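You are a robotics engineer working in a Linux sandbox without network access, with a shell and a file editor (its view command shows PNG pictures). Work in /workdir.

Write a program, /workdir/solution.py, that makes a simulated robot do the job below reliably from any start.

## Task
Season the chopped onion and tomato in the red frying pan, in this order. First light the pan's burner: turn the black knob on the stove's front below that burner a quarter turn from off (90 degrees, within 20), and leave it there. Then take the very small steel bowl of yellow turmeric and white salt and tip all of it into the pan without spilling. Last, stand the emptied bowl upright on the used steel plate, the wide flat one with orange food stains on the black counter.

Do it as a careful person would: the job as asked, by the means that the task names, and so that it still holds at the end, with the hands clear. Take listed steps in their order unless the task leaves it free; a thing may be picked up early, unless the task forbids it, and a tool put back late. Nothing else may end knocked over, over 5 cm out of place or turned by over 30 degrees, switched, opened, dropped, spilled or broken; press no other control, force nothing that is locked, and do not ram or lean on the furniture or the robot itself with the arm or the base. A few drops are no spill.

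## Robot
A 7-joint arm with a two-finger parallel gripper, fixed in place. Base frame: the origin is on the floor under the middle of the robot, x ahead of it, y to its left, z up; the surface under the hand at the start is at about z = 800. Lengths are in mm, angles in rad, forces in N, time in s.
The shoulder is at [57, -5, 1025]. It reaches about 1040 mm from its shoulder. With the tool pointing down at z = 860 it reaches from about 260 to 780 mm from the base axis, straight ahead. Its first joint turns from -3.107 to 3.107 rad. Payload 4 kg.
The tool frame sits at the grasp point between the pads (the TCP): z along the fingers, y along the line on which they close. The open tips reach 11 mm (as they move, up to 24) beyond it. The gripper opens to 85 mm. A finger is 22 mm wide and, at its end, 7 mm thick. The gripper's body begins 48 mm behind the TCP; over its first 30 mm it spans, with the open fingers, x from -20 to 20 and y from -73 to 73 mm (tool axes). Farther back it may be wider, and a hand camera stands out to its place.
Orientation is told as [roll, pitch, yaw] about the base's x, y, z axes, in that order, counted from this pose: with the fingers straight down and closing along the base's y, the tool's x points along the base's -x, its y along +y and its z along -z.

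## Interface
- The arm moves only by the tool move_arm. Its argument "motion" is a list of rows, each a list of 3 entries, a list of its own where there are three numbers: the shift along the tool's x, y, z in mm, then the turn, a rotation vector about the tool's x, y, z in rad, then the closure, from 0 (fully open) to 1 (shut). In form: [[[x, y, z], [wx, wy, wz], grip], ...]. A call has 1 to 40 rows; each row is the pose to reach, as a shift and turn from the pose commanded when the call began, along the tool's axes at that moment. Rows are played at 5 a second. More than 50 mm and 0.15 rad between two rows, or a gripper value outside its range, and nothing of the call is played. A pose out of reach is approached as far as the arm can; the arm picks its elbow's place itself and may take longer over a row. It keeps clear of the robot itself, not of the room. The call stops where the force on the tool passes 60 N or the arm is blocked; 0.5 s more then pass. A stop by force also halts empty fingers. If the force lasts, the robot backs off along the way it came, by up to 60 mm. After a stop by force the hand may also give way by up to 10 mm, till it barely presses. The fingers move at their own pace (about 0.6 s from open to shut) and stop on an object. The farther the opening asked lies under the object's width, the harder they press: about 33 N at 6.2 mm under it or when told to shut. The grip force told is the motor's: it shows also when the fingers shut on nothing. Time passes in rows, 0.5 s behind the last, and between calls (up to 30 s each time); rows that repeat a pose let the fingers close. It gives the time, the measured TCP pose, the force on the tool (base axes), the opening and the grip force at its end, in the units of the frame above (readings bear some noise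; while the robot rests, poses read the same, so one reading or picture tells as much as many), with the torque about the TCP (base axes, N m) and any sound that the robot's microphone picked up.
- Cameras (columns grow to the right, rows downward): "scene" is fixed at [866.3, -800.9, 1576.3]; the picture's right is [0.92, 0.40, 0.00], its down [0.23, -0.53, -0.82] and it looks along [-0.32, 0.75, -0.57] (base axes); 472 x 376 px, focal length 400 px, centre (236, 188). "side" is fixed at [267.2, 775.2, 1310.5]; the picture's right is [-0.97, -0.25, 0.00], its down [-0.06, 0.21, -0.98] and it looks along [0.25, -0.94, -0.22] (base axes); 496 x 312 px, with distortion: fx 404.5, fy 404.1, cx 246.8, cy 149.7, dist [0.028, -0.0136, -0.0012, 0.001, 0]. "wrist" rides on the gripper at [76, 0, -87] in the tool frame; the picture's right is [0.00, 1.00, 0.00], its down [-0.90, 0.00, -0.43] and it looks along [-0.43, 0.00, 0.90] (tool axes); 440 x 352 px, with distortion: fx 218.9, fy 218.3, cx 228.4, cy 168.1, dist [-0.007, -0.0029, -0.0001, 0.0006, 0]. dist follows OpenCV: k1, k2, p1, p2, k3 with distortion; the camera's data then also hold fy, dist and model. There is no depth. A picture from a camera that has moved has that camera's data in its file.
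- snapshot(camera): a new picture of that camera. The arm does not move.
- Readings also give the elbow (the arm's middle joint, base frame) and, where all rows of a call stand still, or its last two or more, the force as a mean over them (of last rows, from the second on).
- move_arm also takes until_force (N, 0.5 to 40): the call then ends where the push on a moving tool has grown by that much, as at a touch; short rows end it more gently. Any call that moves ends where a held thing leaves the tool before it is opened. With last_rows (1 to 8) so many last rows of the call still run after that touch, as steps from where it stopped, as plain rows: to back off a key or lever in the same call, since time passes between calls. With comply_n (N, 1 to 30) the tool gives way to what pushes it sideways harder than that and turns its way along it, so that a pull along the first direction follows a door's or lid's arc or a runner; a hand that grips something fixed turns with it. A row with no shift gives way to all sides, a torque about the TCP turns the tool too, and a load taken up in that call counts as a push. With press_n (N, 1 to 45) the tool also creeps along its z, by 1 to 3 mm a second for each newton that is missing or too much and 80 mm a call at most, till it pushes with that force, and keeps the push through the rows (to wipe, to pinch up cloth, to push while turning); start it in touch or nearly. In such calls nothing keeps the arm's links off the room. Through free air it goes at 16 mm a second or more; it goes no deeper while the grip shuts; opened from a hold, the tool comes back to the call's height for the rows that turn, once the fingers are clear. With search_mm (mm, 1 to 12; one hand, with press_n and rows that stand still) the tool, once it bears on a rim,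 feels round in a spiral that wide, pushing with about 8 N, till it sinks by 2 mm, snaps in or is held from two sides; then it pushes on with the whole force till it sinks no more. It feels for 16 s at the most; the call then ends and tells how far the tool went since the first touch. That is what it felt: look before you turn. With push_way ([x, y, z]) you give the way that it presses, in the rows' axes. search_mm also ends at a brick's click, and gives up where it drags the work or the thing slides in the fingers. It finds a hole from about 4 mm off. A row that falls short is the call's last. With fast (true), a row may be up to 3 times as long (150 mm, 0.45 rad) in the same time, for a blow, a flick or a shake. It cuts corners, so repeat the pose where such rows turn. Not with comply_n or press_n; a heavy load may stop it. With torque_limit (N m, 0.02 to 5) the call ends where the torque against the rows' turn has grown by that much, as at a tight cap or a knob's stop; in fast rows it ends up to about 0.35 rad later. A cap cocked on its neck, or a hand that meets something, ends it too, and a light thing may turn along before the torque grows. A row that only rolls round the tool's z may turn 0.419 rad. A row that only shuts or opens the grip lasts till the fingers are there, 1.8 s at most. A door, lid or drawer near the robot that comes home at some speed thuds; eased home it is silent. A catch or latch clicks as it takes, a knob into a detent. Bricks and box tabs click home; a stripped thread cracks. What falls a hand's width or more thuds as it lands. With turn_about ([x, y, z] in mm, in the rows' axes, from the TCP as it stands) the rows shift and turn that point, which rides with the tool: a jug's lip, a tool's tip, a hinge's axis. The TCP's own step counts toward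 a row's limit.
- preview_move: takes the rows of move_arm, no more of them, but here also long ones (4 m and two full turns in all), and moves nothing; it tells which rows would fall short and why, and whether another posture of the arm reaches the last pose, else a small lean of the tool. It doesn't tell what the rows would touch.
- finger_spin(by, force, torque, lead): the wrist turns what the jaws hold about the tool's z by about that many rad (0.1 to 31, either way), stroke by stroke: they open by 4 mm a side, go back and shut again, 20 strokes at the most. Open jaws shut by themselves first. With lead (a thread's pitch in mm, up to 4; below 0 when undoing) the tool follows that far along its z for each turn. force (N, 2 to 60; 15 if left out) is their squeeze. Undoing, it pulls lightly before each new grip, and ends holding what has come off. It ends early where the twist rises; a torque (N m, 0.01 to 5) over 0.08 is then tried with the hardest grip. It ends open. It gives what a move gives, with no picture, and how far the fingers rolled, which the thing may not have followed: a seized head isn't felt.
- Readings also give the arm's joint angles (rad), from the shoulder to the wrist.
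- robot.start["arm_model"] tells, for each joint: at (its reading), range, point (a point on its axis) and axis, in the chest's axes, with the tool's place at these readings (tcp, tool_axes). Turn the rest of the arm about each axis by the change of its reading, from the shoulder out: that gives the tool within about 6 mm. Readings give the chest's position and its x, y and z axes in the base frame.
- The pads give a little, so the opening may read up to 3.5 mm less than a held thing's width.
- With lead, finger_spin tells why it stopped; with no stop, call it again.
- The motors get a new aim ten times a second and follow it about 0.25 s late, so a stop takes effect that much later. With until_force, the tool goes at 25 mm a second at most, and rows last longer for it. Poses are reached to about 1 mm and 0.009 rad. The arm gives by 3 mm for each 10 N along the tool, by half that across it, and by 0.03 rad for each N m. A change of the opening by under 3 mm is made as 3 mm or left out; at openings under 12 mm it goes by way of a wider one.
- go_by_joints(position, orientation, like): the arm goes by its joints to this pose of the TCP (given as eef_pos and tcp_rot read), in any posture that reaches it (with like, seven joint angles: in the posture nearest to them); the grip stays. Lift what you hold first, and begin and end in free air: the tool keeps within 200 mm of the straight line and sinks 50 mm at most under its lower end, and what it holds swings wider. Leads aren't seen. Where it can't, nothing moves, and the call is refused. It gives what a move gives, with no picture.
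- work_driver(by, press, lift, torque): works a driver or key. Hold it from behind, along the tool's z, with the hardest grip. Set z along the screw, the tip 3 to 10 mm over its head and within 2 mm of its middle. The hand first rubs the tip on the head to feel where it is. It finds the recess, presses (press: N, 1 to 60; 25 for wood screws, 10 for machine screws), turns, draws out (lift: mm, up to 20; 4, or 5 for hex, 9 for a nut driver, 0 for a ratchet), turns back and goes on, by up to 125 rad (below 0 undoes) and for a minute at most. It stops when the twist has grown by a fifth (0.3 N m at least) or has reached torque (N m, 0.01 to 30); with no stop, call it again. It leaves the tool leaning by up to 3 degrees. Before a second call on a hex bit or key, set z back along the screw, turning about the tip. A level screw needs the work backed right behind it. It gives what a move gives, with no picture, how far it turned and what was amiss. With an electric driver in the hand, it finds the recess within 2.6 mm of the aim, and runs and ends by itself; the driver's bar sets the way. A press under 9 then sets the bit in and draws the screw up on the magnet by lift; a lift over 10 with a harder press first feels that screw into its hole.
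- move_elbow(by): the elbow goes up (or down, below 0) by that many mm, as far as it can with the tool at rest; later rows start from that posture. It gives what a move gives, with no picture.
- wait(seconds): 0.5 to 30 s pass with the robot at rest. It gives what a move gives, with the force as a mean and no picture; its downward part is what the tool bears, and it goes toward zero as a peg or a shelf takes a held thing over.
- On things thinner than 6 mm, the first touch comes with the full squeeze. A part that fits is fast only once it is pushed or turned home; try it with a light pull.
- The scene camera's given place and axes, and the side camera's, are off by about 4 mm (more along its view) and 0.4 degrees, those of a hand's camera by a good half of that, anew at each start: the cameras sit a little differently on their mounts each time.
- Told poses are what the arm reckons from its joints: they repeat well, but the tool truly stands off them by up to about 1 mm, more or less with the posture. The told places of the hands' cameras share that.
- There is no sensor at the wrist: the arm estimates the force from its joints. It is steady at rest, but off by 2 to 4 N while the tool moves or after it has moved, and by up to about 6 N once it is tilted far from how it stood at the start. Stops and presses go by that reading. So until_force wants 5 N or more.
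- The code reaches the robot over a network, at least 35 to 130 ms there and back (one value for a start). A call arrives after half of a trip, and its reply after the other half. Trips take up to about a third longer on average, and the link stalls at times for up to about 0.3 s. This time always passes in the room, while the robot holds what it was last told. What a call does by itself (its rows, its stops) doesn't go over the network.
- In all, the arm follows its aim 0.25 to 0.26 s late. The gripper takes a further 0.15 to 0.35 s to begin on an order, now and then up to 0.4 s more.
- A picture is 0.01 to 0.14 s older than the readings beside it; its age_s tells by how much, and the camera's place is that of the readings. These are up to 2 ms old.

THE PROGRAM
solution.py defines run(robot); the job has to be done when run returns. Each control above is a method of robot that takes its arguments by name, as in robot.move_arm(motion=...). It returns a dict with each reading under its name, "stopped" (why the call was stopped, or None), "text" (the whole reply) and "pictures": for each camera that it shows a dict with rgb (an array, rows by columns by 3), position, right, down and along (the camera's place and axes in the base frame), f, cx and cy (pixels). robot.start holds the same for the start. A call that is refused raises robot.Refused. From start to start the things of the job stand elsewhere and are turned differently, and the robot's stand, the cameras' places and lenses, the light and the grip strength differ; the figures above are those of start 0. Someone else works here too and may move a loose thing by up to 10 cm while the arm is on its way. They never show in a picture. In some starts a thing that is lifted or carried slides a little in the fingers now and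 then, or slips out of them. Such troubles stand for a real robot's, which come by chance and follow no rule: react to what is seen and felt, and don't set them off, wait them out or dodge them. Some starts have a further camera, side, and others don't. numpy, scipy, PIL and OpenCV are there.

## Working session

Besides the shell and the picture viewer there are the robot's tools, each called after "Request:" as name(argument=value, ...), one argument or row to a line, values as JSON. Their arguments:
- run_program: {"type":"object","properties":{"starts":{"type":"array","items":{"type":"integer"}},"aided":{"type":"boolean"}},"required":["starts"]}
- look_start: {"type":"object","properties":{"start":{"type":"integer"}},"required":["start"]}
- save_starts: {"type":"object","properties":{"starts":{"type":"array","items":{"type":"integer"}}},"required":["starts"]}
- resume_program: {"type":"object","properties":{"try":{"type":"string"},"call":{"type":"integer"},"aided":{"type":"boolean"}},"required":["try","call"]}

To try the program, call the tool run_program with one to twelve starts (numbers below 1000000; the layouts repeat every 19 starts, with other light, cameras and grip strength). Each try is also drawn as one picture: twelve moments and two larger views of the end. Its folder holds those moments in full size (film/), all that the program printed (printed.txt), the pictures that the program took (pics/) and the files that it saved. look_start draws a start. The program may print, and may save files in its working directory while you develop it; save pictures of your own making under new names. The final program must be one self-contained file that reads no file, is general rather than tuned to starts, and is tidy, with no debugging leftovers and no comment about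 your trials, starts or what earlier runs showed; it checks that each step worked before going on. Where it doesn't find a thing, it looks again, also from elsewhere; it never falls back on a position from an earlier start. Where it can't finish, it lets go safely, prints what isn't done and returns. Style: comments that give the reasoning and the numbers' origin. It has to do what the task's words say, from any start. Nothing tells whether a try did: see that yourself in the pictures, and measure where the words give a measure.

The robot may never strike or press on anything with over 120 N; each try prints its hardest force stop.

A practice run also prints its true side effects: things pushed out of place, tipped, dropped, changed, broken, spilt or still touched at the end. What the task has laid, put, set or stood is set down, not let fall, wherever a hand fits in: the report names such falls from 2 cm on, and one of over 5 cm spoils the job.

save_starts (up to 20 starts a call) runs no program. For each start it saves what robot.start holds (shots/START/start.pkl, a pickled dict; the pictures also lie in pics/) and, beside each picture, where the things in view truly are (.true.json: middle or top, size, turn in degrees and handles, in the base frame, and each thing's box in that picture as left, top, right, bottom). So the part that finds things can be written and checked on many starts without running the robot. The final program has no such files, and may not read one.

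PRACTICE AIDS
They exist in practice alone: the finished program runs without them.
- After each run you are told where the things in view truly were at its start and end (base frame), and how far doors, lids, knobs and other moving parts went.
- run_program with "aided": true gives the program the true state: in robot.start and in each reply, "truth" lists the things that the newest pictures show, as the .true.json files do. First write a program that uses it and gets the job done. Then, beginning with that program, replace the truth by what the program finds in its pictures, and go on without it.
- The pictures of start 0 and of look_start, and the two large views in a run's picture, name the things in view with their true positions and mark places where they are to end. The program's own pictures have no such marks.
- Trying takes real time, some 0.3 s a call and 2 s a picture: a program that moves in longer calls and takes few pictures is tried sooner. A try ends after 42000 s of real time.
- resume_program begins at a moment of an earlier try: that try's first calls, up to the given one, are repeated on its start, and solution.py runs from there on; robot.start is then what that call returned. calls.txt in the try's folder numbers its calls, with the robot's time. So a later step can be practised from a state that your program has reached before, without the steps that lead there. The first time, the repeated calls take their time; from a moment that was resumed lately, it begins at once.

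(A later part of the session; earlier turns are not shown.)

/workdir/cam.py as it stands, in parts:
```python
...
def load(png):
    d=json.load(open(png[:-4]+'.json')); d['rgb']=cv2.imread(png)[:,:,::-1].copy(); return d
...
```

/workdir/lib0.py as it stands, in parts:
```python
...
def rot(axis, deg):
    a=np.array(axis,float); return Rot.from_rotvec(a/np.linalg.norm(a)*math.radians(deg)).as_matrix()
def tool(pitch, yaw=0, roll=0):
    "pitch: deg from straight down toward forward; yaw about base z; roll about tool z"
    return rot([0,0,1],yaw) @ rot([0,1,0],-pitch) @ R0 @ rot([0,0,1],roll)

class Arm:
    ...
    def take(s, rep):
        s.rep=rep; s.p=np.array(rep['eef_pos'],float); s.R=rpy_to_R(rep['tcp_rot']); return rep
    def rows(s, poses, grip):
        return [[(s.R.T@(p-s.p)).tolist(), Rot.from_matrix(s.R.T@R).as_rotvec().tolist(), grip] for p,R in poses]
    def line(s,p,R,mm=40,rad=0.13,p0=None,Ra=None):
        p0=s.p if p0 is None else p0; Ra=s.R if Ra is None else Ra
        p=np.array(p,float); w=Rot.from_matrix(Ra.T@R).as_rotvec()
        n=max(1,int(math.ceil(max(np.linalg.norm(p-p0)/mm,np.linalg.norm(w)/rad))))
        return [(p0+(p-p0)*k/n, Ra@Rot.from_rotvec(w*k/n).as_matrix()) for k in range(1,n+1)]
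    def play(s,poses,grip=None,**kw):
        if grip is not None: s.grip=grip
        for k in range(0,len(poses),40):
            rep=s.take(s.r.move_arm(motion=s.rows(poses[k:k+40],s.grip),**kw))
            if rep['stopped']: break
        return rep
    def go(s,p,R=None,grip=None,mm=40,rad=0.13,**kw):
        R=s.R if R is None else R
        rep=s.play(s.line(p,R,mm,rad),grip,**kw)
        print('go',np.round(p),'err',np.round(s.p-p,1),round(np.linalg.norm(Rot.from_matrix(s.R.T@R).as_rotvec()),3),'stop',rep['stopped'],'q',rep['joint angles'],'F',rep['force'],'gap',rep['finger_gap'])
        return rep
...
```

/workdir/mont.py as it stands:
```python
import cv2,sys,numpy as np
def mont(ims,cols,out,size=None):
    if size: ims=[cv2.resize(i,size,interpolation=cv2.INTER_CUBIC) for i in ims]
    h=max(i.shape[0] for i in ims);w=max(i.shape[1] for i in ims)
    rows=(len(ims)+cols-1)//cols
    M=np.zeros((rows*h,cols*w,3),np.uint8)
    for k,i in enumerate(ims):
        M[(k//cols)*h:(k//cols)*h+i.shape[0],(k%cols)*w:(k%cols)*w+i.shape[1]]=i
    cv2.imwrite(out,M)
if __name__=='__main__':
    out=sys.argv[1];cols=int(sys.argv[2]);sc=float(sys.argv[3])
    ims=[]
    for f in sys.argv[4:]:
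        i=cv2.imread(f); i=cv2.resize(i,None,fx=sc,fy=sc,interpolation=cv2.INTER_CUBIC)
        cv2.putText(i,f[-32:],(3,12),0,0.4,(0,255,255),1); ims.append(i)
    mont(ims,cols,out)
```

View /workdir/v/a.png

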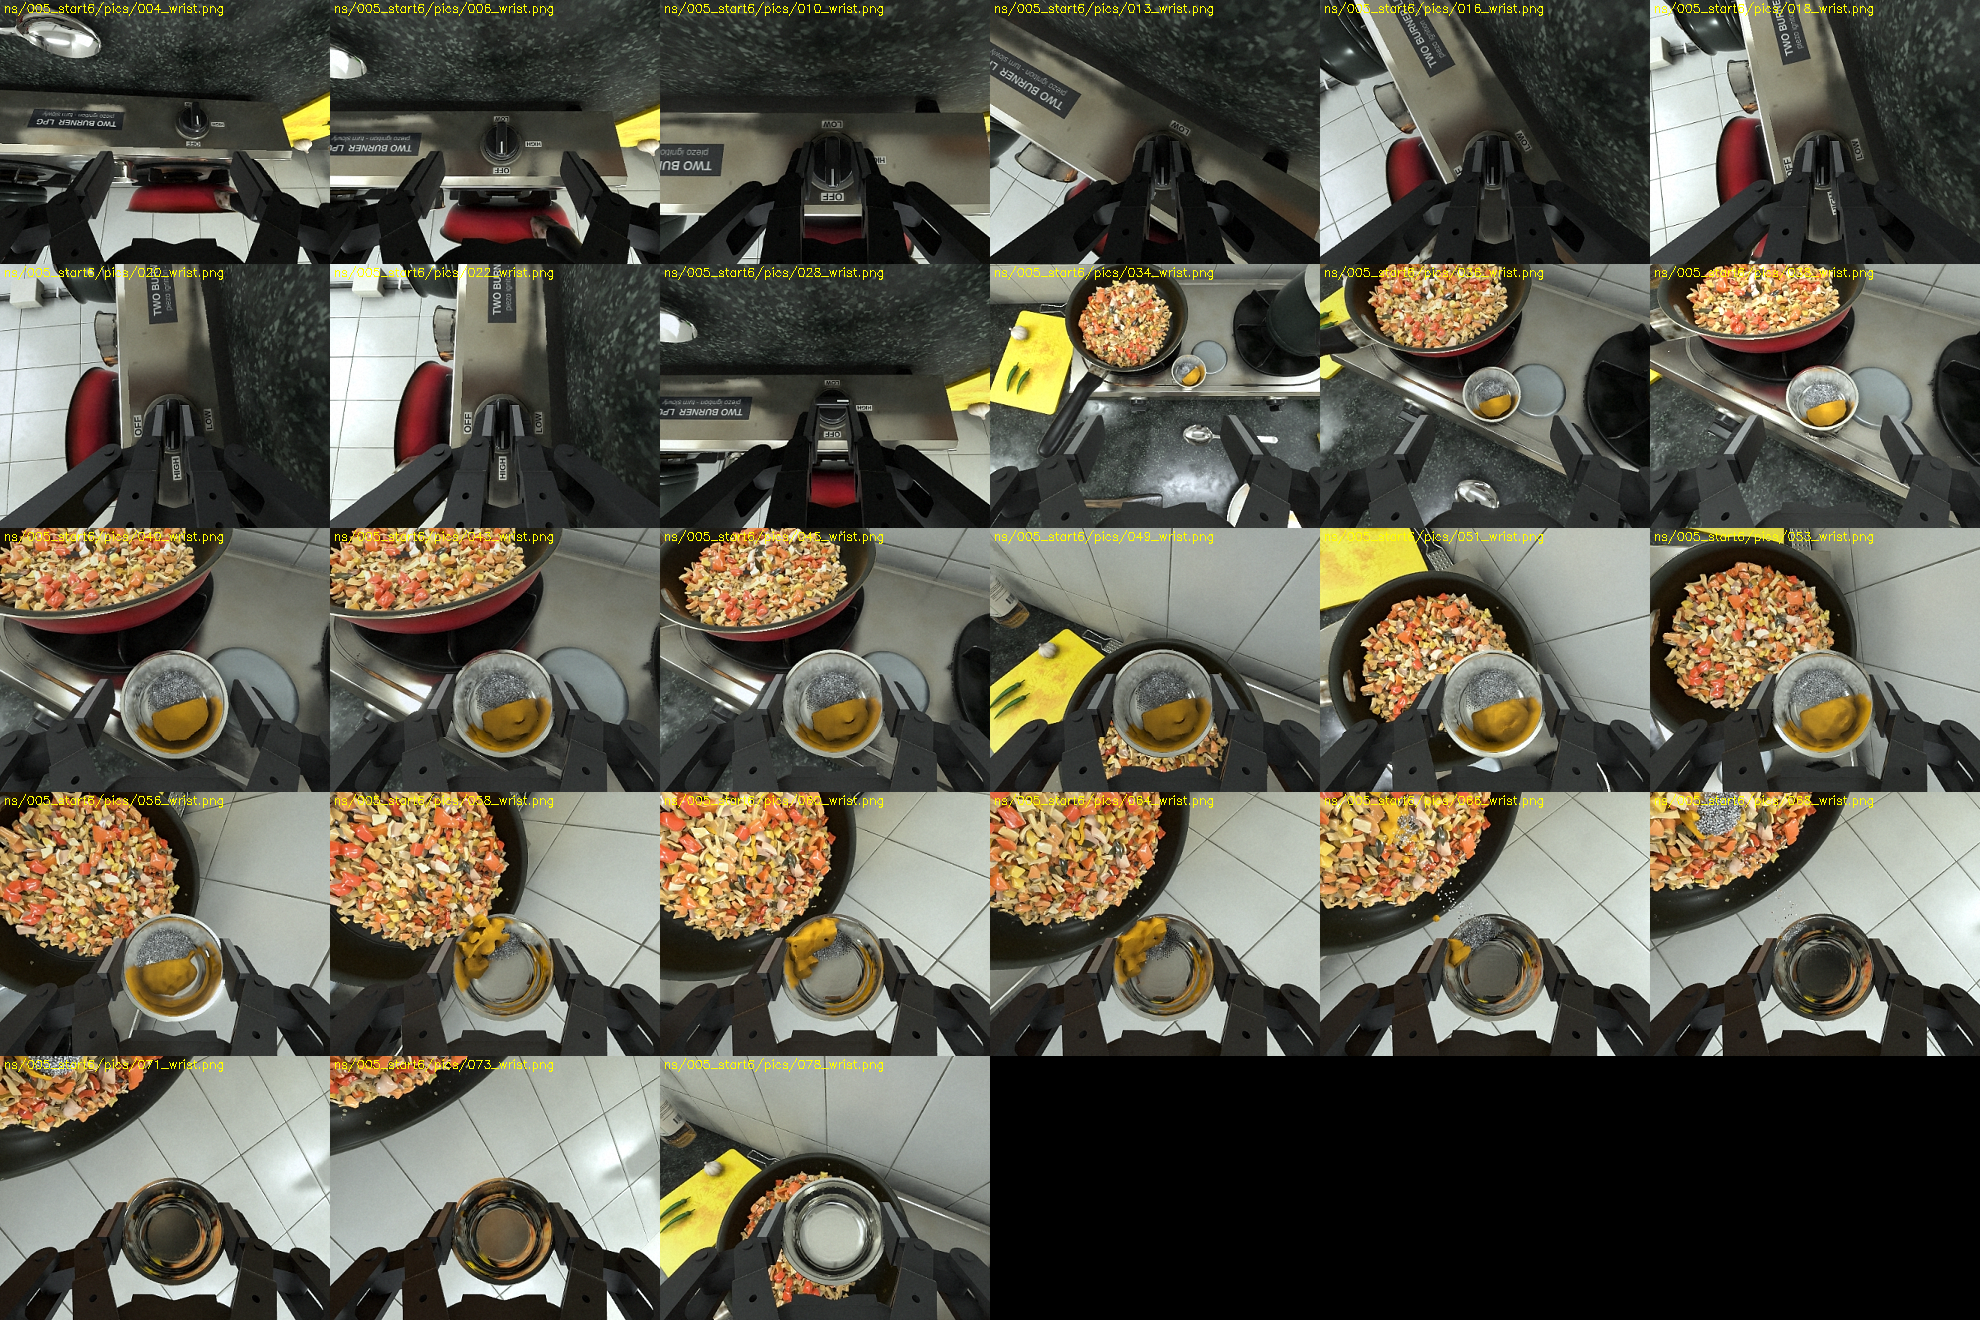

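```bash
cd /workdir; sed -n 7,26p runs/005_start6/calls.txt | tr '\n' ';'; ls runs/005_start6/pics/*side.png runs/005_start6/pics/*scene.png; python3 - <<'E'
import cv2,glob,numpy as np
from mont import mont
d='runs/005_start6/pics/'
g=lambda im:np.clip(255*(im/255.)**.6,0,255).astype(np.uint8)
s=sorted(glob.glob(d+'*side.png'))
a=cv2.imread(d+'006_wrist.png')[215:325,140:340][::-1,::-1]
b=cv2.imread(d+'028_wrist.png')[215:325,140:340][::-1,::-1]
c=cv2.imread(d+'040_wrist.png')[90:200,40:240]
e=cv2.imread(d+'022_wrist.png')[110:330,70:190]; e=np.rot90(e,-1)
import json
box=[t for t in json.load(open('shots/6/pics/000_side.true.json'))['things'] if 'pan' in t['name']][0]['box']; print(box)
x0=max(0,box[0]-20);y0=max(0,box[1]-25)
mont([g(i) for i in (a,b,c,e,cv2.imread(s[0])[y0:y0+88,x0:x0+160],cv2.imread(s[-1])[y0:y0+88,x0:x0+160])],3,'v/a.png',(600,330))
E
```

```text
7 22.7 s move_arm;8 22.7 s snapshot;9 24.1 s move_arm;10 25.8 s move_arm;11 25.9 s snapshot;12 27.6 s move_arm;13 27.7 s snapshot;14 28.9 s move_arm;15 28.9 s snapshot;16 29.9 s move_arm;17 29.9 s snapshot;18 30.7 s move_arm;19 30.8 s snapshot;20 32.1 s move_arm;21 33.3 s move_arm;22 35.2 s move_arm;23 37.6 s move_arm;24 37.7 s snapshot;25 39.3 s move_arm;26 41.1 s move_arm;runs/005_start6/pics/000_scene.png
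runs/005_start6/pics/000_side.png
runs/005_start6/pics/061_side.png
runs/005_start6/pics/062_scene.png
runs/005_start6/pics/074_side.png
runs/005_start6/pics/075_scene.png
[224, 115, 321, 141]
```

View /workdir/v/a.png

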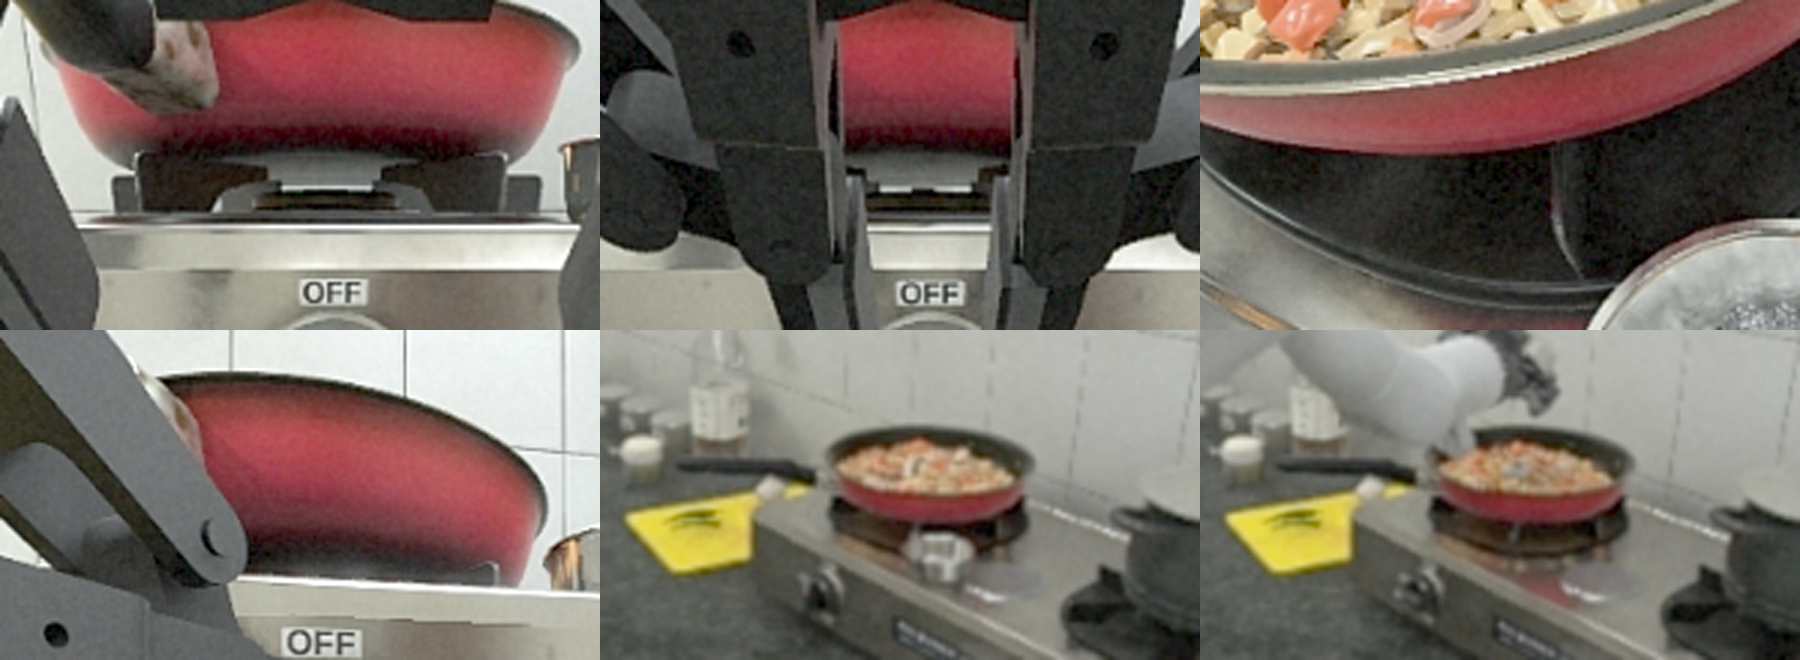

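```bash
cd /workdir; cat > e5.py <<'E'
def show(a,tag):
    r=a.rep; print(tag,r['time_s'],r['eef_pos'],'F',r['force'],'M',r['moment'],'gap',r['finger_gap'],r['stopped'],[l for l in r['text'].split('\n') if l.split(':')[0] not in ('time_s','eef_pos','tcp_rot','force','moment','finger_gap','finger_force','joint angles','elbow','chest position','chest axes',"joints allow a turn about the tool's z of")])
def knob(robot):
    r=robot.snapshot(camera='wrist'); print([t for t in r['truth'] if t['name']=='left burner knob'])
def run(robot):
    a=Arm(robot); k=np.array([623,0,868.]); p0,Ra=a.p,a.R
    a.go(a.p,grip=1.0); show(a,'shut')
    def turn(th0,th1,step,**kw):
        a.p=k+rot([-1,0,0],th0)@(p0-k); a.R=rot([-1,0,0],th0)@Ra
        n=int(math.ceil(abs(th1-th0)/step))
        a.play([(k+rot([-1,0,0],t)@(p0-k),rot([-1,0,0],t)@Ra) for t in np.linspace(th0,th1,max(n,1)+1)[1:]],**kw); show(a,th1)
    way=(Ra.T@[1,0,0]).tolist()
    VARIANT
    knob(robot)
    a.go(a.p,grip=.75); show(a,'open')
    a.go(a.p+[-30,0,0],mm=10)
    a.go(a.p+[-10,-10,25],rot([-1,0,0],60)@tool(50),mm=10)
    a.go(k+[-90,0,40],tool(45,0,0),grip=0); knob(robot)
    a.go(k+[-90,0,55],tool(45,0,0),grip=0); knob(robot)
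    a.take(robot.wait(seconds=30)); show(a,'wait'); knob(robot)
E
(cat lib0.py; sed 's/VARIANT/turn(0,90,8)/' e5.py) > solution.py
```

```text
(no output)
```

Request:
resume_program(
  try="runs/005_start6",
  call=8,
  aided=true,
)

```text
start 6: the program ran to its end; ended at 65 s after 12 calls; force stops 0; side effects: none; picture: runs/006_start6/film.png
truly, at the start (base frame, mm): left burner knob middle [607.0, 0.0, 868.0], turned to 0.0 degrees (shut 0.0, open 180.0); small steel bowl middle [671.0, -116.0, 933.0], turned -90.0 degrees; red frying pan middle [699.0, 46.0, 978.0], turned 155.0 degrees; used steel plate middle [304.0, -342.0, 811.0], turned 103.0 degrees; wooden spatula middle [350.0, 71.0, 804.0], turned -90.0 degrees
truly, at the end (base frame, mm): left burner knob middle [607.0, 0.0, 868.0], turned to 89.7 degrees (shut 0.0, open 180.0); small steel bowl middle [671.0, -116.0, 933.0], turned -90.0 degrees; red frying pan middle [699.0, 46.0, 978.0], turned 155.0 degrees; used steel plate middle [304.0, -342.0, 811.0], turned 103.0 degrees; wooden spatula middle [350.0, 71.0, 804.0], turned -90.0 degrees; serving spoon middle [520.0, -250.0, 811.0], turned 86.0 degrees; pan support middle [776.0, 4.0, 932.0], turned -90.0 degrees; brass burner cap middle [776.0, 4.0, 933.0], turned -90.0 degrees; right burner knob middle [607.0, -344.0, 868.0], turned to 0.0 degrees (shut 0.0, open 180.0); chilli middle [680.0, 350.0, 816.0], turned -20.0 degrees; yellow chopping board middle [750.0, 324.0, 804.0], turned -102.0 degrees; pan support middle [776.0, -340.0, 932.0], turned -90.0 degrees; brass burner cap middle [776.0, -340.0, 933.0], turned -90.0 degrees; chilli middle [695.0, 385.0, 816.0], turned -14.0 degrees; black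 cooking pot middle [774.0, -357.0, 1002.0], turned -20.0 degrees
truly, parts that move: left burner knob turns from 0 (shut) to 180 (open) degrees: 0 at the start, 0 to 89.7 on the way, 89.7 at the end; right burner knob turns from 0 (shut) to 180 (open) degrees: 0 at the start, 0 to 0 on the way, 0 at the end
go [579.  -0. 874.] err [-0.8 -0.1  1.2] 0.002 stop None q [-0.552, 0.789, -0.763, 2.435, -0.382, -0.986, -2.512] F [-4.9, 2.5, 0.4] gap 10.8
shut 24.1 [578.1, -0.2, 875.2] F [-4.9, 2.5, 0.4] M [-0.38, -0.85, -0.55] gap 10.8 None ['mean force: [-3.2, 3.05, 0.0]']
90 27.1 [578.1, 7.2, 868.1] F [-2.6, 3.2, 1.1] M [0.14, -0.01, 0.14] gap 10.8 None ['heard: click']
[{'name': 'left burner knob', 'centre': [607.0, 0.0, 868.0], 'handles': [[596.0, 0.0, 868.0]], 'moves': 'turns', 'axis': [-1.0, 0.0, 0.0], 'pivot': [617.0, 0.0, 868.0], 'now': 89.6, 'shut_open': [0.0, 180.0]}]
go [578.   7. 868.] err [ 0.6 -1.5  1.1] 0.0 stop None q [0.515, 1.211, -0.112, 2.152, -1.203, -1.751, -1.742] F [-2.4, 1.0, 0.2] gap 20.9
open 28.3 [578.7, 5.7, 869.2] F [-2.4, 1.0, 0.2] M [0.12, -0.15, -0.14] gap 20.9 None ['mean force: [-2.85, 2.24, -0.74]']
go [549.   6. 869.] err [0.2 0.  0. ] 0.002 stop None q [0.593, 1.225, -0.08, 2.225, -1.274, -1.738, -1.845] F [-2.3, 1.4, 0.0] gap 20.9
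go [539.  -4. 894.] err [ 0.2  0.3 -0.7] 0.003 stop None q [0.415, 0.86, -0.251, 2.356, -1.216, -1.44, -1.972] F [-1.8, 1.8, 0.4] gap 20.9
go [533.   0. 908.] err [0.  0.2 0.7] 0.003 stop None q [-0.506, 0.429, -0.646, 2.417, -0.534, -0.501, -2.546] F [-1.9, 2.8, 0.4] gap 85.3
[{'name': 'left burner knob', 'centre': [607.0, 0.0, 868.0], 'handles': [[596.0, 0.0, 868.0]], 'moves': 'turns', 'axis': [-1.0, 0.0, 0.0], 'pivot': [617.0, 0.0, 868.0], 'now': 89.7, 'shut_open': [0.0, 180.0]}]
go [533.   0. 923.] err [ 0.4 -0.3 -0.3] 0.005 stop None q [-0.531, 0.377, -0.649, 2.396, -0.545, -0.421, -2.538] F [-1.0, 2.2, 0.5] gap 85.3
[{'name': 'left burner knob', 'centre': [607.0, 0.0, 868.0], 'handles': [[596.0, 0.0, 868.0]], 'moves': 'turns', 'axis': [-1.0, 0.0, 0.0], 'pivot': [617.0, 0.0, 868.0], 'now': 89.7, 'shut_open': [0.0, 180.0]}]
wait 64.8 [533.2, -0.5, 922.6] F [-0.9, 1.9, 0.5] M [-0.23, 0.03, -0.45] gap 85.3 None ['mean force: [-0.93, 1.95, 0.59]']
[{'name': 'left burner knob', 'centre': [607.0, 0.0, 868.0], 'handles': [[596.0, 0.0, 868.0]], 'moves': 'turns', 'axis': [-1.0, 0.0, 0.0], 'pivot': [617.0, 0.0, 868.0], 'now': 89.7, 'shut_open': [0.0, 180.0]}]
```

```bash
cd /workdir; cat > burn.py <<'E'
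import cv2,glob,numpy as np,sys
from mont import mont
g=lambda im:np.clip(255*(im/255.)**.6,0,255).astype(np.uint8)
ims=[]
for d in sys.argv[1:]:
    for f in sorted(glob.glob(d+'/pics/*wrist.png'))[-3:]: ims.append(g(cv2.imread(f)[190:300,140:340][::-1,::-1]))
mont(ims,3,'v/a.png',(600,330))
E
python3 burn.py runs/006_start6
```

```text
(no output)
```

View /workdir/v/a.png

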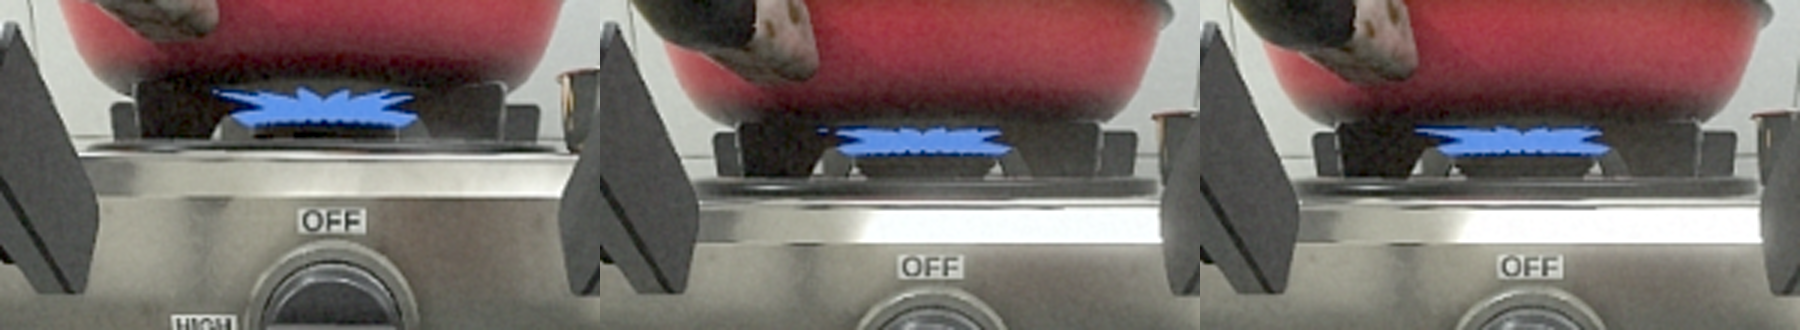

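```bash
cd /workdir; cat > e6.py <<'E'
def heard(r): return [l for l in r['text'].split('\n') if 'heard' in l]
def blue(robot):
    im=robot.snapshot(camera='wrist')['pictures']['wrist']['rgb'].astype(int)
    return int(((im[...,2]>im[...,0]+60)&(im[...,2]>120)).sum())
def run(robot):
    a=Arm(robot); k=np.array([623,0,868.]); p0,Ra=a.p,a.R
    def at(t): return (k+rot([-1,0,0],t)@(p0-k),rot([-1,0,0],t)@Ra)
    def mv(poses,grip):
        a.play(poses,grip); return a.rep
    def go(p,R,grip,mm=15): return mv(a.line(p,R,mm),grip)
    def turn(ts):
        r=mv([at(t) for t in ts],1.0); print('   to',ts[-1],r['time_s'],heard(r))
    def look():
        go(a.p,a.R,.75); go(a.p+[-30,0,0],a.R,.75); go(a.p+[-10,-10,25],rot([-1,0,0],60)@tool(50),.75)
        go(k+[-90,0,45],tool(45),0); n=blue(robot)
        go(at(90)[0]+[-40,-10,25],rot([-1,0,0],60)@tool(50),.75); go(at(90)[0]+[-30,0,0],at(90)[1],.75); go(*at(90),.75); go(a.p,a.R,1)
        return n
    go(a.p,a.R,1)
    for name,segs in (('slow40',[np.linspace(0,90,41)[1:]]),('12',[np.linspace(0,90,13)[1:]]),('20',[np.linspace(0,90,21)[1:]]),('30',[np.linspace(0,90,31)[1:]]),
                      ('pause45',[np.linspace(0,45,7)[1:],np.linspace(45,90,7)[1:]]),('pause70',[np.linspace(0,70,10)[1:],np.linspace(70,90,4)[1:]]),('12',[np.linspace(0,90,13)[1:]]),('12',[np.linspace(0,90,13)[1:]])):
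        for s in segs: turn(s)
        print(name,'blue',look())
        turn(np.linspace(90,0,13)[1:]); robot.wait(seconds=3)
    turn(np.linspace(0,90,13)[1:])
    go(a.p,a.R,.75); go(a.p+[-30,0,0],a.R,.75); go(a.p+[-10,-10,25],rot([-1,0,0],60)@tool(50),.75)
    go(k+[-90,0,45],tool(45),0); print(blue(robot))
E
cat lib0.py e6.py > solution.py
```

```text
(no output)
```

Request:
resume_program(
  try="runs/005_start6",
  call=8,
)

```text
start 6: the program ran to its end; ended at 222 s after 105 calls; force stops 0; side effects: none; picture: runs/007_start6/film.png
truly, at the start (base frame, mm): left burner knob middle [607.0, 0.0, 868.0], turned to 0.0 degrees (shut 0.0, open 180.0); small steel bowl middle [671.0, -116.0, 933.0], turned -90.0 degrees; red frying pan middle [699.0, 46.0, 978.0], turned 155.0 degrees; used steel plate middle [304.0, -342.0, 811.0], turned 103.0 degrees; wooden spatula middle [350.0, 71.0, 804.0], turned -90.0 degrees
truly, at the end (base frame, mm): left burner knob middle [607.0, 0.0, 868.0], turned to 89.2 degrees (shut 0.0, open 180.0); small steel bowl middle [671.0, -116.0, 933.0], turned -90.0 degrees; red frying pan middle [699.0, 46.0, 978.0], turned 155.0 degrees; used steel plate middle [304.0, -342.0, 811.0], turned 103.0 degrees; wooden spatula middle [350.0, 71.0, 804.0], turned -90.0 degrees; serving spoon middle [520.0, -250.0, 811.0], turned 86.0 degrees; pan support middle [776.0, 4.0, 932.0], turned -90.0 degrees; brass burner cap middle [776.0, 4.0, 933.0], turned -90.0 degrees; right burner knob middle [607.0, -344.0, 868.0], turned to 0.0 degrees (shut 0.0, open 180.0); chilli middle [680.0, 350.0, 816.0], turned -20.0 degrees; yellow chopping board middle [750.0, 324.0, 804.0], turned -102.0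 degrees; pan support middle [776.0, -340.0, 932.0], turned -90.0 degrees; brass burner cap middle [776.0, -340.0, 933.0], turned -90.0 degrees; chilli middle [695.0, 385.0, 816.0], turned -14.0 degrees; black cooking pot middle [774.0, -357.0, 1002.0], turned -20.0 degrees
truly, parts that move: left burner knob turns from 0 (shut) to 180 (open) degrees: 0 at the start, 0 to 90 on the way, 89.2 at the end; right burner knob turns from 0 (shut) to 180 (open) degrees: 0 at the start, 0 to 0 on the way, 0 at the end
   to 90.0 32.7 ['heard: click']
slow40 blue 473
   to 0.0 48.3 ['heard: click']
   to 90.0 54.9 ['heard: click']
12 blue 448
   to 0.0 70.5 ['heard: click']
   to 90.0 78.6 ['heard: click']
20 blue 463
   to 0.0 94.4 ['heard: click']
   to 90.0 104.5 ['heard: click']
30 blue 480
   to 0.0 120.2 ['heard: click']
   to 45.0 125.5 []
   to 90.0 127.3 ['heard: click']
pause45 blue 446
   to 0.0 142.6 ['heard: click']
   to 70.0 148.5 []
   to 90.0 149.6 ['heard: click']
pause70 blue 454
   to 0.0 164.9 ['heard: click']
   to 90.0 171.4 ['heard: click']
12 blue 478
   to 0.0 186.9 ['heard: click']
   to 90.0 193.4 ['heard: click']
12 blue 454
   to 0.0 209.3 ['heard: click']
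   to 90.0 215.8 ['heard: click']
489
```

```bash
cd /workdir; python3 - <<'E'
s=open('e6.py').read()
s=s.replace("p0,Ra=a.p,a.R","p0,Ra=k+rot([1,0,0],90)@(a.p-k),rot([1,0,0],90)@a.R")
s=s.replace("    go(a.p,a.R,1)\n    for name","    print('first',look()); turn(np.linspace(90,0,13)[1:]); robot.wait(seconds=3)\n    for name")
i=s.index("for name,segs in"); j=s.index("        for s in segs")
s=s[:i]+"""def seg(*e): return [np.arange(x+5,y+1,5) for x,y in zip(e,e[1:])]
    n12=[np.linspace(0,90,13)[1:]]
    for name,segs in (('12',n12),('orig',seg(0,30,60,75,85,90)),('orig',seg(0,30,60,75,85,90)),('85',seg(0,85,90)),('75',seg(0,75,90)),('60',seg(0,60,90)),('30',seg(0,30,90)),('12',n12),('12',n12),('12',n12),('orig',seg(0,30,60,75,85,90))):
"""+s[j:]
open('e7.py','w').write(s)
E
cat lib0.py e7.py > solution.py
```

```text
(no output)
```

Request:
resume_program(
  try="runs/005_start6",
  call=19,
)

```text
start 6: the program ran to its end; ended at 320 s after 165 calls; force stops 0; side effects: the machine was left at fault (leak stove); picture: runs/008_start6/film.png
truly, at the start (base frame, mm): left burner knob middle [607.0, 0.0, 868.0], turned to 0.0 degrees (shut 0.0, open 180.0); small steel bowl middle [671.0, -116.0, 933.0], turned -90.0 degrees; red frying pan middle [699.0, 46.0, 978.0], turned 155.0 degrees; used steel plate middle [304.0, -342.0, 811.0], turned 103.0 degrees; wooden spatula middle [350.0, 71.0, 804.0], turned -90.0 degrees
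truly, at the end (base frame, mm): left burner knob middle [607.0, 0.0, 868.0], turned to 89.7 degrees (shut 0.0, open 180.0); small steel bowl middle [671.0, -116.0, 933.0], turned -90.0 degrees; red frying pan middle [699.0, 46.0, 978.0], turned 155.0 degrees; used steel plate middle [304.0, -342.0, 811.0], turned 103.0 degrees; wooden spatula middle [350.0, 71.0, 804.0], turned -90.0 degrees; serving spoon middle [520.0, -250.0, 811.0], turned 86.0 degrees; pan support middle [776.0, 4.0, 932.0], turned -90.0 degrees; brass burner cap middle [776.0, 4.0, 933.0], turned -90.0 degrees; right burner knob middle [607.0, -344.0, 868.0], turned to 0.0 degrees (shut 0.0, open 180.0); chilli middle [680.0, 350.0, 816.0], turned -20.0 degrees; yellow chopping board middle [750.0, 324.0, 804.0], turned -102.0 degrees; pan support middle [776.0, -340.0, 932.0], turned -90.0 degrees; brass burner cap middle [776.0, -340.0, 933.0], turned -90.0 degrees; chilli middle [695.0, 385.0, 816.0], turned -14.0 degrees; black cooking pot middle [774.0, -357.0, 1002.0], turned -20.0 degrees
truly, parts that move: left burner knob turns from 0 (shut) to 180 (open) degrees: 0 at the start, 0 to 89.9 on the way, 89.7 at the end; right burner knob turns from 0 (shut) to 180 (open) degrees: 0 at the start, 0 to 0 on the way, 0 at the end
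first 0
   to 0.0 46.1 ['heard: click']
   to 90.0 52.6 ['heard: click']
12 blue 446
   to 0.0 68.5 ['heard: click']
   to 30 73.8 []
   to 60 75.6 []
   to 75 76.7 []
   to 85 77.7 []
   to 90 78.5 ['heard: click']
orig blue 442
   to 0.0 94.6 ['heard: click']
   to 30 99.9 []
   to 60 101.6 []
   to 75 102.8 []
   to 85 103.8 []
   to 90 104.5 ['heard: click']
orig blue 442
   to 0.0 119.8 ['heard: click']
   to 85 127.3 []
   to 90 128.1 ['heard: click']
85 blue 463
   to 0.0 144.1 ['heard: click']
   to 75 151.2 []
   to 90 152.3 ['heard: click']
75 blue 477
   to 0.0 167.6 ['heard: click']
   to 60 174.1 []
   to 90 175.9 ['heard: click']
60 blue 447
   to 0.0 191.6 ['heard: click']
   to 30 196.9 []
   to 90 199.8 ['heard: click']
30 blue 480
   to 0.0 215.1 ['heard: click']
   to 90.0 221.6 ['heard: click']
12 blue 447
   to 0.0 237.4 ['heard: click']
   to 90.0 243.9 ['heard: click']
12 blue 486
   to 0.0 259.6 ['heard: click']
   to 90.0 266.1 ['heard: click']
12 blue 450
   to 0.0 281.6 ['heard: click']
   to 30 286.9 []
   to 60 288.7 []
   to 75 289.8 []
   to 85 290.8 []
   to 90 291.6 ['heard: click']
orig blue 459
   to 0.0 307.4 ['heard: click']
   to 90.0 314.0 ['heard: click']
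473
```

```bash
cd /workdir; cat > e8.py <<'E'
def heard(r): return [l for l in r['text'].split('\n') if 'heard' in l]
def blue(robot):
    im=robot.snapshot(camera='wrist')['pictures']['wrist']['rgb'].astype(int)
    return int(((im[...,2]>im[...,0]+60)&(im[...,2]>120)).sum())
def run(robot):
    a=Arm(robot); k=np.array([623,0,868.]); p0,Ra=k+rot([1,0,0],90)@(a.p-k),rot([1,0,0],90)@a.R
    def at(t): return (k+rot([-1,0,0],t)@(p0-k),rot([-1,0,0],t)@Ra)
    def play(L):
        r=a.take(robot.move_arm(motion=[a.rows([(p,R)],g)[0] for p,R,g in L])); print(r['time_s'],heard(r),r['stopped'],r['finger_gap'],r['force'])
    p,R=at(90); Rv=rot([0,0,1],8)@R
    def peek():
        play([(p,R,.75),(p+[-22,0,0],R,.75),(p+[-26,0,4],R,.75),(p+[-26,10,45],Rv,.5)]); print('blue',blue(robot))
    def back():
        play([(p+[-26,0,2],R,.75),(p+[-24,0,0],R,.75),(p,R,.75),(p,R,1)]+[at(t)+(1,) for t in np.linspace(90,0,12)[1:]])
    print(a.rep['time_s']); peek()
    WAIT
    back(); robot.wait(seconds=2)
    play([at(t)+(1,) for t in np.linspace(0,90,13)[1:]]); peek()
E
(cat lib0.py; sed 's/WAIT/pass/' e8.py) > solution.py
```

```text
(no output)
```

Request:
resume_program(
  try="runs/005_start6",
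  call=19,
)

```text
start 6: the program ran to its end; ended at 45 s after 7 calls; force stops 0; side effects: the machine was left at fault (leak stove); picture: runs/009_start6/film.png
truly, at the start (base frame, mm): left burner knob middle [607.0, 0.0, 868.0], turned to 0.0 degrees (shut 0.0, open 180.0); small steel bowl middle [671.0, -116.0, 933.0], turned -90.0 degrees; red frying pan middle [699.0, 46.0, 978.0], turned 155.0 degrees; used steel plate middle [304.0, -342.0, 811.0], turned 103.0 degrees; wooden spatula middle [350.0, 71.0, 804.0], turned -90.0 degrees
truly, at the end (base frame, mm): left burner knob middle [607.0, 0.0, 868.0], turned to 89.5 degrees (shut 0.0, open 180.0); small steel bowl middle [671.0, -116.0, 933.0], turned -90.0 degrees; red frying pan middle [699.0, 46.0, 978.0], turned 155.0 degrees; used steel plate middle [304.0, -342.0, 811.0], turned 103.0 degrees; pan support middle [776.0, 4.0, 932.0], turned -90.0 degrees; brass burner cap middle [776.0, 4.0, 933.0], turned -90.0 degrees; wooden spatula middle [350.0, 71.0, 804.0], turned -90.0 degrees; serving spoon middle [520.0, -250.0, 811.0], turned 86.0 degrees; right burner knob middle [607.0, -344.0, 868.0], turned to 0.0 degrees (shut 0.0, open 180.0); chilli middle [680.0, 350.0, 816.0], turned -20.0 degrees; yellow chopping board middle [750.0, 324.0, 804.0], turned -102.0 degrees; chilli middle [695.0, 385.0, 816.0], turned -14.0 degrees; pan support middle [776.0, -340.0, 932.0], turned -90.0 degrees; brass burner cap middle [776.0, -340.0, 933.0], turned -90.0 degrees; ginger grater middle [922.0, 254.0, 802.0], turned -93.0 degrees; black cooking pot middle [774.0, -357.0, 1002.0], turned -20.0 degrees
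truly, parts that move: left burner knob turns from 0 (shut) to 180 (open) degrees: 0 at the start, 0 to 89.7 on the way, 89.5 at the end; right burner knob turns from 0 (shut) to 180 (open) degrees: 0 at the start, 0 to 0 on the way, 0 at the end
30.8
33.2 [] None 42.8 [-3.0, 2.4, 1.8]
blue 0
37.7 ['heard: click'] None 10.8 [-6.0, 0.9, 2.9]
43.2 ['heard: click'] None 10.8 [-4.5, 2.3, 4.0]
44.5 [] None 42.8 [-0.7, 0.5, 1.8]
blue 435
```

```bash
cd /workdir; cat > e9.py <<'E'
def blue(robot):
    r=robot.snapshot(camera='wrist'); im=r['pictures']['wrist']['rgb'].astype(int)
    return int(((im[...,2]>im[...,0]+60)&(im[...,2]>120)).sum())
def run(robot):
    a=Arm(robot); k=np.array([623,0,868.]); a.go(a.p,grip=1.0); p0,Ra=a.p+[.9,-.3,-1.2],a.R
    def at(t): return (k+rot([-1,0,0],t)@(p0-k),rot([-1,0,0],t)@Ra)
    def play(L,**kw):
        return a.take(robot.move_arm(motion=[a.rows([(p,R)],g)[0] for p,R,g in L],**kw))
    p,R=at(90); Rv=rot([0,0,1],8)@R
    def peek():
        play([(p,R,.75),(p+[-22,0,0],R,.75),(p+[-26,0,4],R,.75),(p+[-26,10,45],Rv,.5)]); return blue(robot)
    def back():
        play([(p+[-26,0,2],R,.75),(p+[-24,0,0],R,.75),(p,R,.75),(p,R,1)]+[at(t)+(1,) for t in np.linspace(90,0,12)[1:]])
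    def seg(*e): return [np.arange(x+5,y+1,5) for x,y in zip(e,e[1:])]
    def attempt(segs):
        for s in segs: play([at(t)+(1,) for t in s])
        n=peek(); back(); robot.wait(seconds=2); return n
    BODY
E
python3 - <<'E'
s=open('/workdir/e9.py').read()
s=s.replace('BODY','''print('orig',[attempt(seg(0,30,60,75,85,90)) for i in range(20)])
    print('12',[attempt([np.linspace(0,90,13)[1:]]) for i in range(30)])
    print('24',[attempt([np.linspace(0,90,25)[1:]]) for i in range(20)])''')
open('/workdir/solution.py','w').write(open('/workdir/lib0.py').read()+s)
E
```

```text
(no output)
```

Request:
resume_program(
  try="runs/005_start6",
  call=8,
)

```text
start 6: the program crashed; ended at 93 s after 45 calls; force stops 0; side effects: none; picture: runs/010_start6/film.png
truly, at the start (base frame, mm): left burner knob middle [607.0, 0.0, 868.0], turned to 0.0 degrees (shut 0.0, open 180.0); small steel bowl middle [671.0, -116.0, 933.0], turned -90.0 degrees; red frying pan middle [699.0, 46.0, 978.0], turned 155.0 degrees; used steel plate middle [304.0, -342.0, 811.0], turned 103.0 degrees; wooden spatula middle [350.0, 71.0, 804.0], turned -90.0 degrees
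truly, at the end (base frame, mm): left burner knob middle [607.0, 0.0, 868.0], turned to 89.9 degrees (shut 0.0, open 180.0); small steel bowl middle [671.0, -116.0, 933.0], turned -90.0 degrees; red frying pan middle [699.0, 46.0, 978.0], turned 155.0 degrees; used steel plate middle [304.0, -342.0, 811.0], turned 103.0 degrees; pan support middle [776.0, 4.0, 932.0], turned -90.0 degrees; brass burner cap middle [776.0, 4.0, 933.0], turned -90.0 degrees; wooden spatula middle [350.0, 71.0, 804.0], turned -90.0 degrees; serving spoon middle [520.0, -250.0, 811.0], turned 86.0 degrees; right burner knob middle [607.0, -344.0, 868.0], turned to 0.0 degrees (shut 0.0, open 180.0); chilli middle [680.0, 350.0, 816.0], turned -20.0 degrees; yellow chopping board middle [750.0, 324.0, 804.0], turned -102.0 degrees; chilli middle [695.0, 385.0, 816.0], turned -14.0 degrees; pan support middle [776.0, -340.0, 932.0], turned -90.0 degrees; brass burner cap middle [776.0, -340.0, 933.0], turned -90.0 degrees; ginger grater middle [922.0, 254.0, 802.0], turned -93.0 degrees; black cooking pot middle [774.0, -357.0, 1002.0], turned -20.0 degrees
truly, parts that move: left burner knob turns from 0 (shut) to 180 (open) degrees: 0 at the start, 0 to 90.1 on the way, 89.9 at the end; right burner knob turns from 0 (shut) to 180 (open) degrees: 0 at the start, 0 to 0 on the way, 0 at the end
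go [579.  -0. 874.] err [-0.8 -0.1  1.2] 0.002 stop None q [-0.552, 0.789, -0.763, 2.435, -0.382, -0.986, -2.513] F [-3.9, 2.6, 0.6] gap 10.8
Traceback (most recent call last):
  File "solution.py", line 58, in run
    print('orig',[attempt(seg(0,30,60,75,85,90)) for i in range(20)])
                  ~~~~~~~^^^^^^^^^^^^^^^^^^^^^^^
  File "solution.py", line 57, in attempt
    n=peek(); back(); robot.wait(seconds=2); return n
              ~~~~^^
  File "solution.py", line 53, in back
    play([(p+[-26,0,2],R,.75),(p+[-24,0,0],R,.75),(p,R,.75),(p,R,1)]+[at(t)+(1,) for t in np.linspace(90,0,12)[1:]])
    ~~~~^^^^^^^^^^^^^^^^^^^^^^^^^^^^^^^^^^^^^^^^^^^^^^^^^^^^^^^^^^^^^^^^^^^^^^^^^^^^^^^^^^^^^^^^^^^^^^^^^^^^^^^^^^^^
  File "solution.py", line 48, in play
    return a.take(robot.move_arm(motion=[a.rows([(p,R)],g)[0] for p,R,g in L],**kw))
                  ~~~~~~~~~~~~~~^^^^^^^^^^^^^^^^^^^^^^^^^^^^^^^^^^^^^^^^^^^^^^^^^^^
Refused: row 1 steps farther than a row can; nothing moved
```

```bash
cd /workdir; sed -i 's/Rv=rot(\[0,0,1\],8)/Rv=rot([0,0,1],6)/; s/robot.wait(seconds=2); return n/robot.wait(seconds=2); print(n,end=" ",flush=True); return n/; s/linspace(90,0,12)/linspace(90,0,13)/' e9.py
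python3 - <<'E'
s=open('/workdir/e9.py').read()
s=s.replace('BODY','''[attempt(seg(0,30,60,75,85,90)) for i in range(20)]; print('orig')
    [attempt([np.linspace(0,90,14)[1:]]) for i in range(30)]; print('13 rows')
    [attempt([np.linspace(0,90,25)[1:]]) for i in range(20)]; print('24 rows')''')
open('/workdir/solution.py','w').write(open('/workdir/lib0.py').read()+s)
E
```

```text
(no output)
```

Request:
resume_program(
  try="runs/005_start6",
  call=8,
)

```text
start 6: the program ran to its end; ended at 963 s after 431 calls; force stops 0; side effects: knob left is still touched; picture: runs/011_start6/film.png
truly, at the start (base frame, mm): left burner knob middle [607.0, 0.0, 868.0], turned to 0.0 degrees (shut 0.0, open 180.0); small steel bowl middle [671.0, -116.0, 933.0], turned -90.0 degrees; red frying pan middle [699.0, 46.0, 978.0], turned 155.0 degrees; used steel plate middle [304.0, -342.0, 811.0], turned 103.0 degrees; wooden spatula middle [350.0, 71.0, 804.0], turned -90.0 degrees
truly, at the end (base frame, mm): left burner knob middle [607.0, 0.0, 868.0], turned to 0.1 degrees (shut 0.0, open 180.0); small steel bowl middle [671.0, -116.0, 933.0], turned -90.0 degrees; red frying pan middle [699.0, 46.0, 978.0], turned 155.0 degrees; used steel plate middle [304.0, -342.0, 811.0], turned 103.0 degrees; pan support middle [776.0, 4.0, 932.0], turned -90.0 degrees; serving spoon middle [520.0, -250.0, 811.0], turned 86.0 degrees; wooden spatula middle [350.0, 71.0, 804.0], turned -90.0 degrees; right burner knob middle [607.0, -344.0, 868.0], turned to 0.0 degrees (shut 0.0, open 180.0); chilli middle [680.0, 350.0, 816.0], turned -20.0 degrees; yellow chopping board middle [750.0, 324.0, 804.0], turned -102.0 degrees; pan support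 middle [776.0, -340.0, 932.0], turned -90.0 degrees; chilli middle [695.0, 385.0, 816.0], turned -14.0 degrees; ginger grater middle [922.0, 254.0, 802.0], turned -93.0 degrees; black cooking pot middle [774.0, -357.0, 1002.0], turned -20.0 degrees; steel pot lid middle [774.0, -357.0, 1074.0], turned -90.0 degrees
truly, parts that move: left burner knob turns from 0 (shut) to 180 (open) degrees: 0 at the start, 0 to 90.4 on the way, 0.1 at the end; right burner knob turns from 0 (shut) to 180 (open) degrees: 0 at the start, 0 to 0 on the way, 0 at the end
go [579.  -0. 874.] err [-0.7 -0.3  0.9] 0.002 stop None q [-0.552, 0.789, -0.763, 2.435, -0.382, -0.986, -2.513] F [-3.9, 2.6, 0.6] gap 10.8
454 473 461 440 471 450 445 430 473 485 441 486 494 472 499 467 455 377 439 473 orig
466 471 437 437 425 457 466 437 448 461 446 443 452 469 468 434 480 454 433 427 465 430 445 466 465 417 457 447 478 465 13 rows
448 447 450 472 430 467 475 459 439 487 434 471 422 439 457 430 461 463 479 458 24 rows
```

```bash
cd /workdir; python3 - <<'E'
s=open('/workdir/e9.py').read()
s=s.replace('BODY','''for th,w in ((15,8),(28,8),(40,8),(55,8),(65,8),(72,8),(78,8),(84,8),(65,1),(65,2),(65,3),(65,4),(65,6)):
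        play([at(t)+(1,) for t in np.linspace(0,th,int(th/7)+2)[1:]]); robot.wait(seconds=w); print('dwell',th,w,end=': ')
        attempt([np.linspace(th,90,int((90-th)/7)+2)[1:]]); print()''')
open('/workdir/solution.py','w').write(open('/workdir/lib0.py').read()+s)
E
```

```text
(no output)
```

Request:
resume_program(
  try="runs/005_start6",
  call=8,
)

```text
start 6: the program ran to its end; ended at 275 s after 92 calls; force stops 0; side effects: knob left is still touched; picture: runs/012_start6/film.png
truly, at the start (base frame, mm): left burner knob middle [607.0, 0.0, 868.0], turned to 0.0 degrees (shut 0.0, open 180.0); small steel bowl middle [671.0, -116.0, 933.0], turned -90.0 degrees; red frying pan middle [699.0, 46.0, 978.0], turned 155.0 degrees; used steel plate middle [304.0, -342.0, 811.0], turned 103.0 degrees; wooden spatula middle [350.0, 71.0, 804.0], turned -90.0 degrees
truly, at the end (base frame, mm): left burner knob middle [607.0, 0.0, 868.0], turned to 0.3 degrees (shut 0.0, open 180.0); small steel bowl middle [671.0, -116.0, 933.0], turned -90.0 degrees; red frying pan middle [699.0, 46.0, 978.0], turned 155.0 degrees; used steel plate middle [304.0, -342.0, 811.0], turned 103.0 degrees; pan support middle [776.0, 4.0, 932.0], turned -90.0 degrees; serving spoon middle [520.0, -250.0, 811.0], turned 86.0 degrees; wooden spatula middle [350.0, 71.0, 804.0], turned -90.0 degrees; right burner knob middle [607.0, -344.0, 868.0], turned to 0.0 degrees (shut 0.0, open 180.0); chilli middle [680.0, 350.0, 816.0], turned -20.0 degrees; yellow chopping board middle [750.0, 324.0, 804.0], turned -102.0 degrees; pan support middle [776.0, -340.0, 932.0], turned -90.0 degrees; chilli middle [695.0, 385.0, 816.0], turned -14.0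 degrees; ginger grater middle [922.0, 254.0, 802.0], turned -93.0 degrees; black cooking pot middle [774.0, -357.0, 1002.0], turned -20.0 degrees; steel pot lid middle [774.0, -357.0, 1074.0], turned -90.0 degrees
truly, parts that move: left burner knob turns from 0 (shut) to 180 (open) degrees: 0 at the start, 0 to 90.3 on the way, 0.3 at the end; right burner knob turns from 0 (shut) to 180 (open) degrees: 0 at the start, 0 to 0 on the way, 0 at the end
go [579.  -0. 874.] err [-0.7 -0.3  0.9] 0.002 stop None q [-0.552, 0.789, -0.763, 2.433, -0.382, -0.984, -2.512] F [-3.6, 2.8, -0.4] gap 10.8
dwell 15 8: 454 
dwell 28 8: 433 
dwell 40 8: 457 
dwell 55 8: 431 
dwell 65 8: 469 
dwell 72 8: 429 
dwell 78 8: 489 
dwell 84 8: 446 
dwell 65 1: 422 
dwell 65 2: 449 
dwell 65 3: 454 
dwell 65 4: 433 
dwell 65 6: 453
```

```bash
cd /workdir; python3 - <<'E'
s=open('/workdir/e9.py').read()
s=s.replace("a.go(a.p,grip=1.0); p0,Ra=a.p+[.9,-.3,-1.2],a.R","th=math.degrees(Rot.from_matrix(a.R@tool(55).T).magnitude()); p0,Ra=k+rot([1,0,0],th)@(a.p-k),rot([1,0,0],th)@a.R")
s=s.replace('BODY','''play([at(t)+(1,) for t in np.linspace(th,90,int((90-th)/7)+2)[1:]]); print(th,'blue',peek())''')
open('/workdir/solution.py','w').write(open('/workdir/lib0.py').read()+s)
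E
```

```text
(no output)
```

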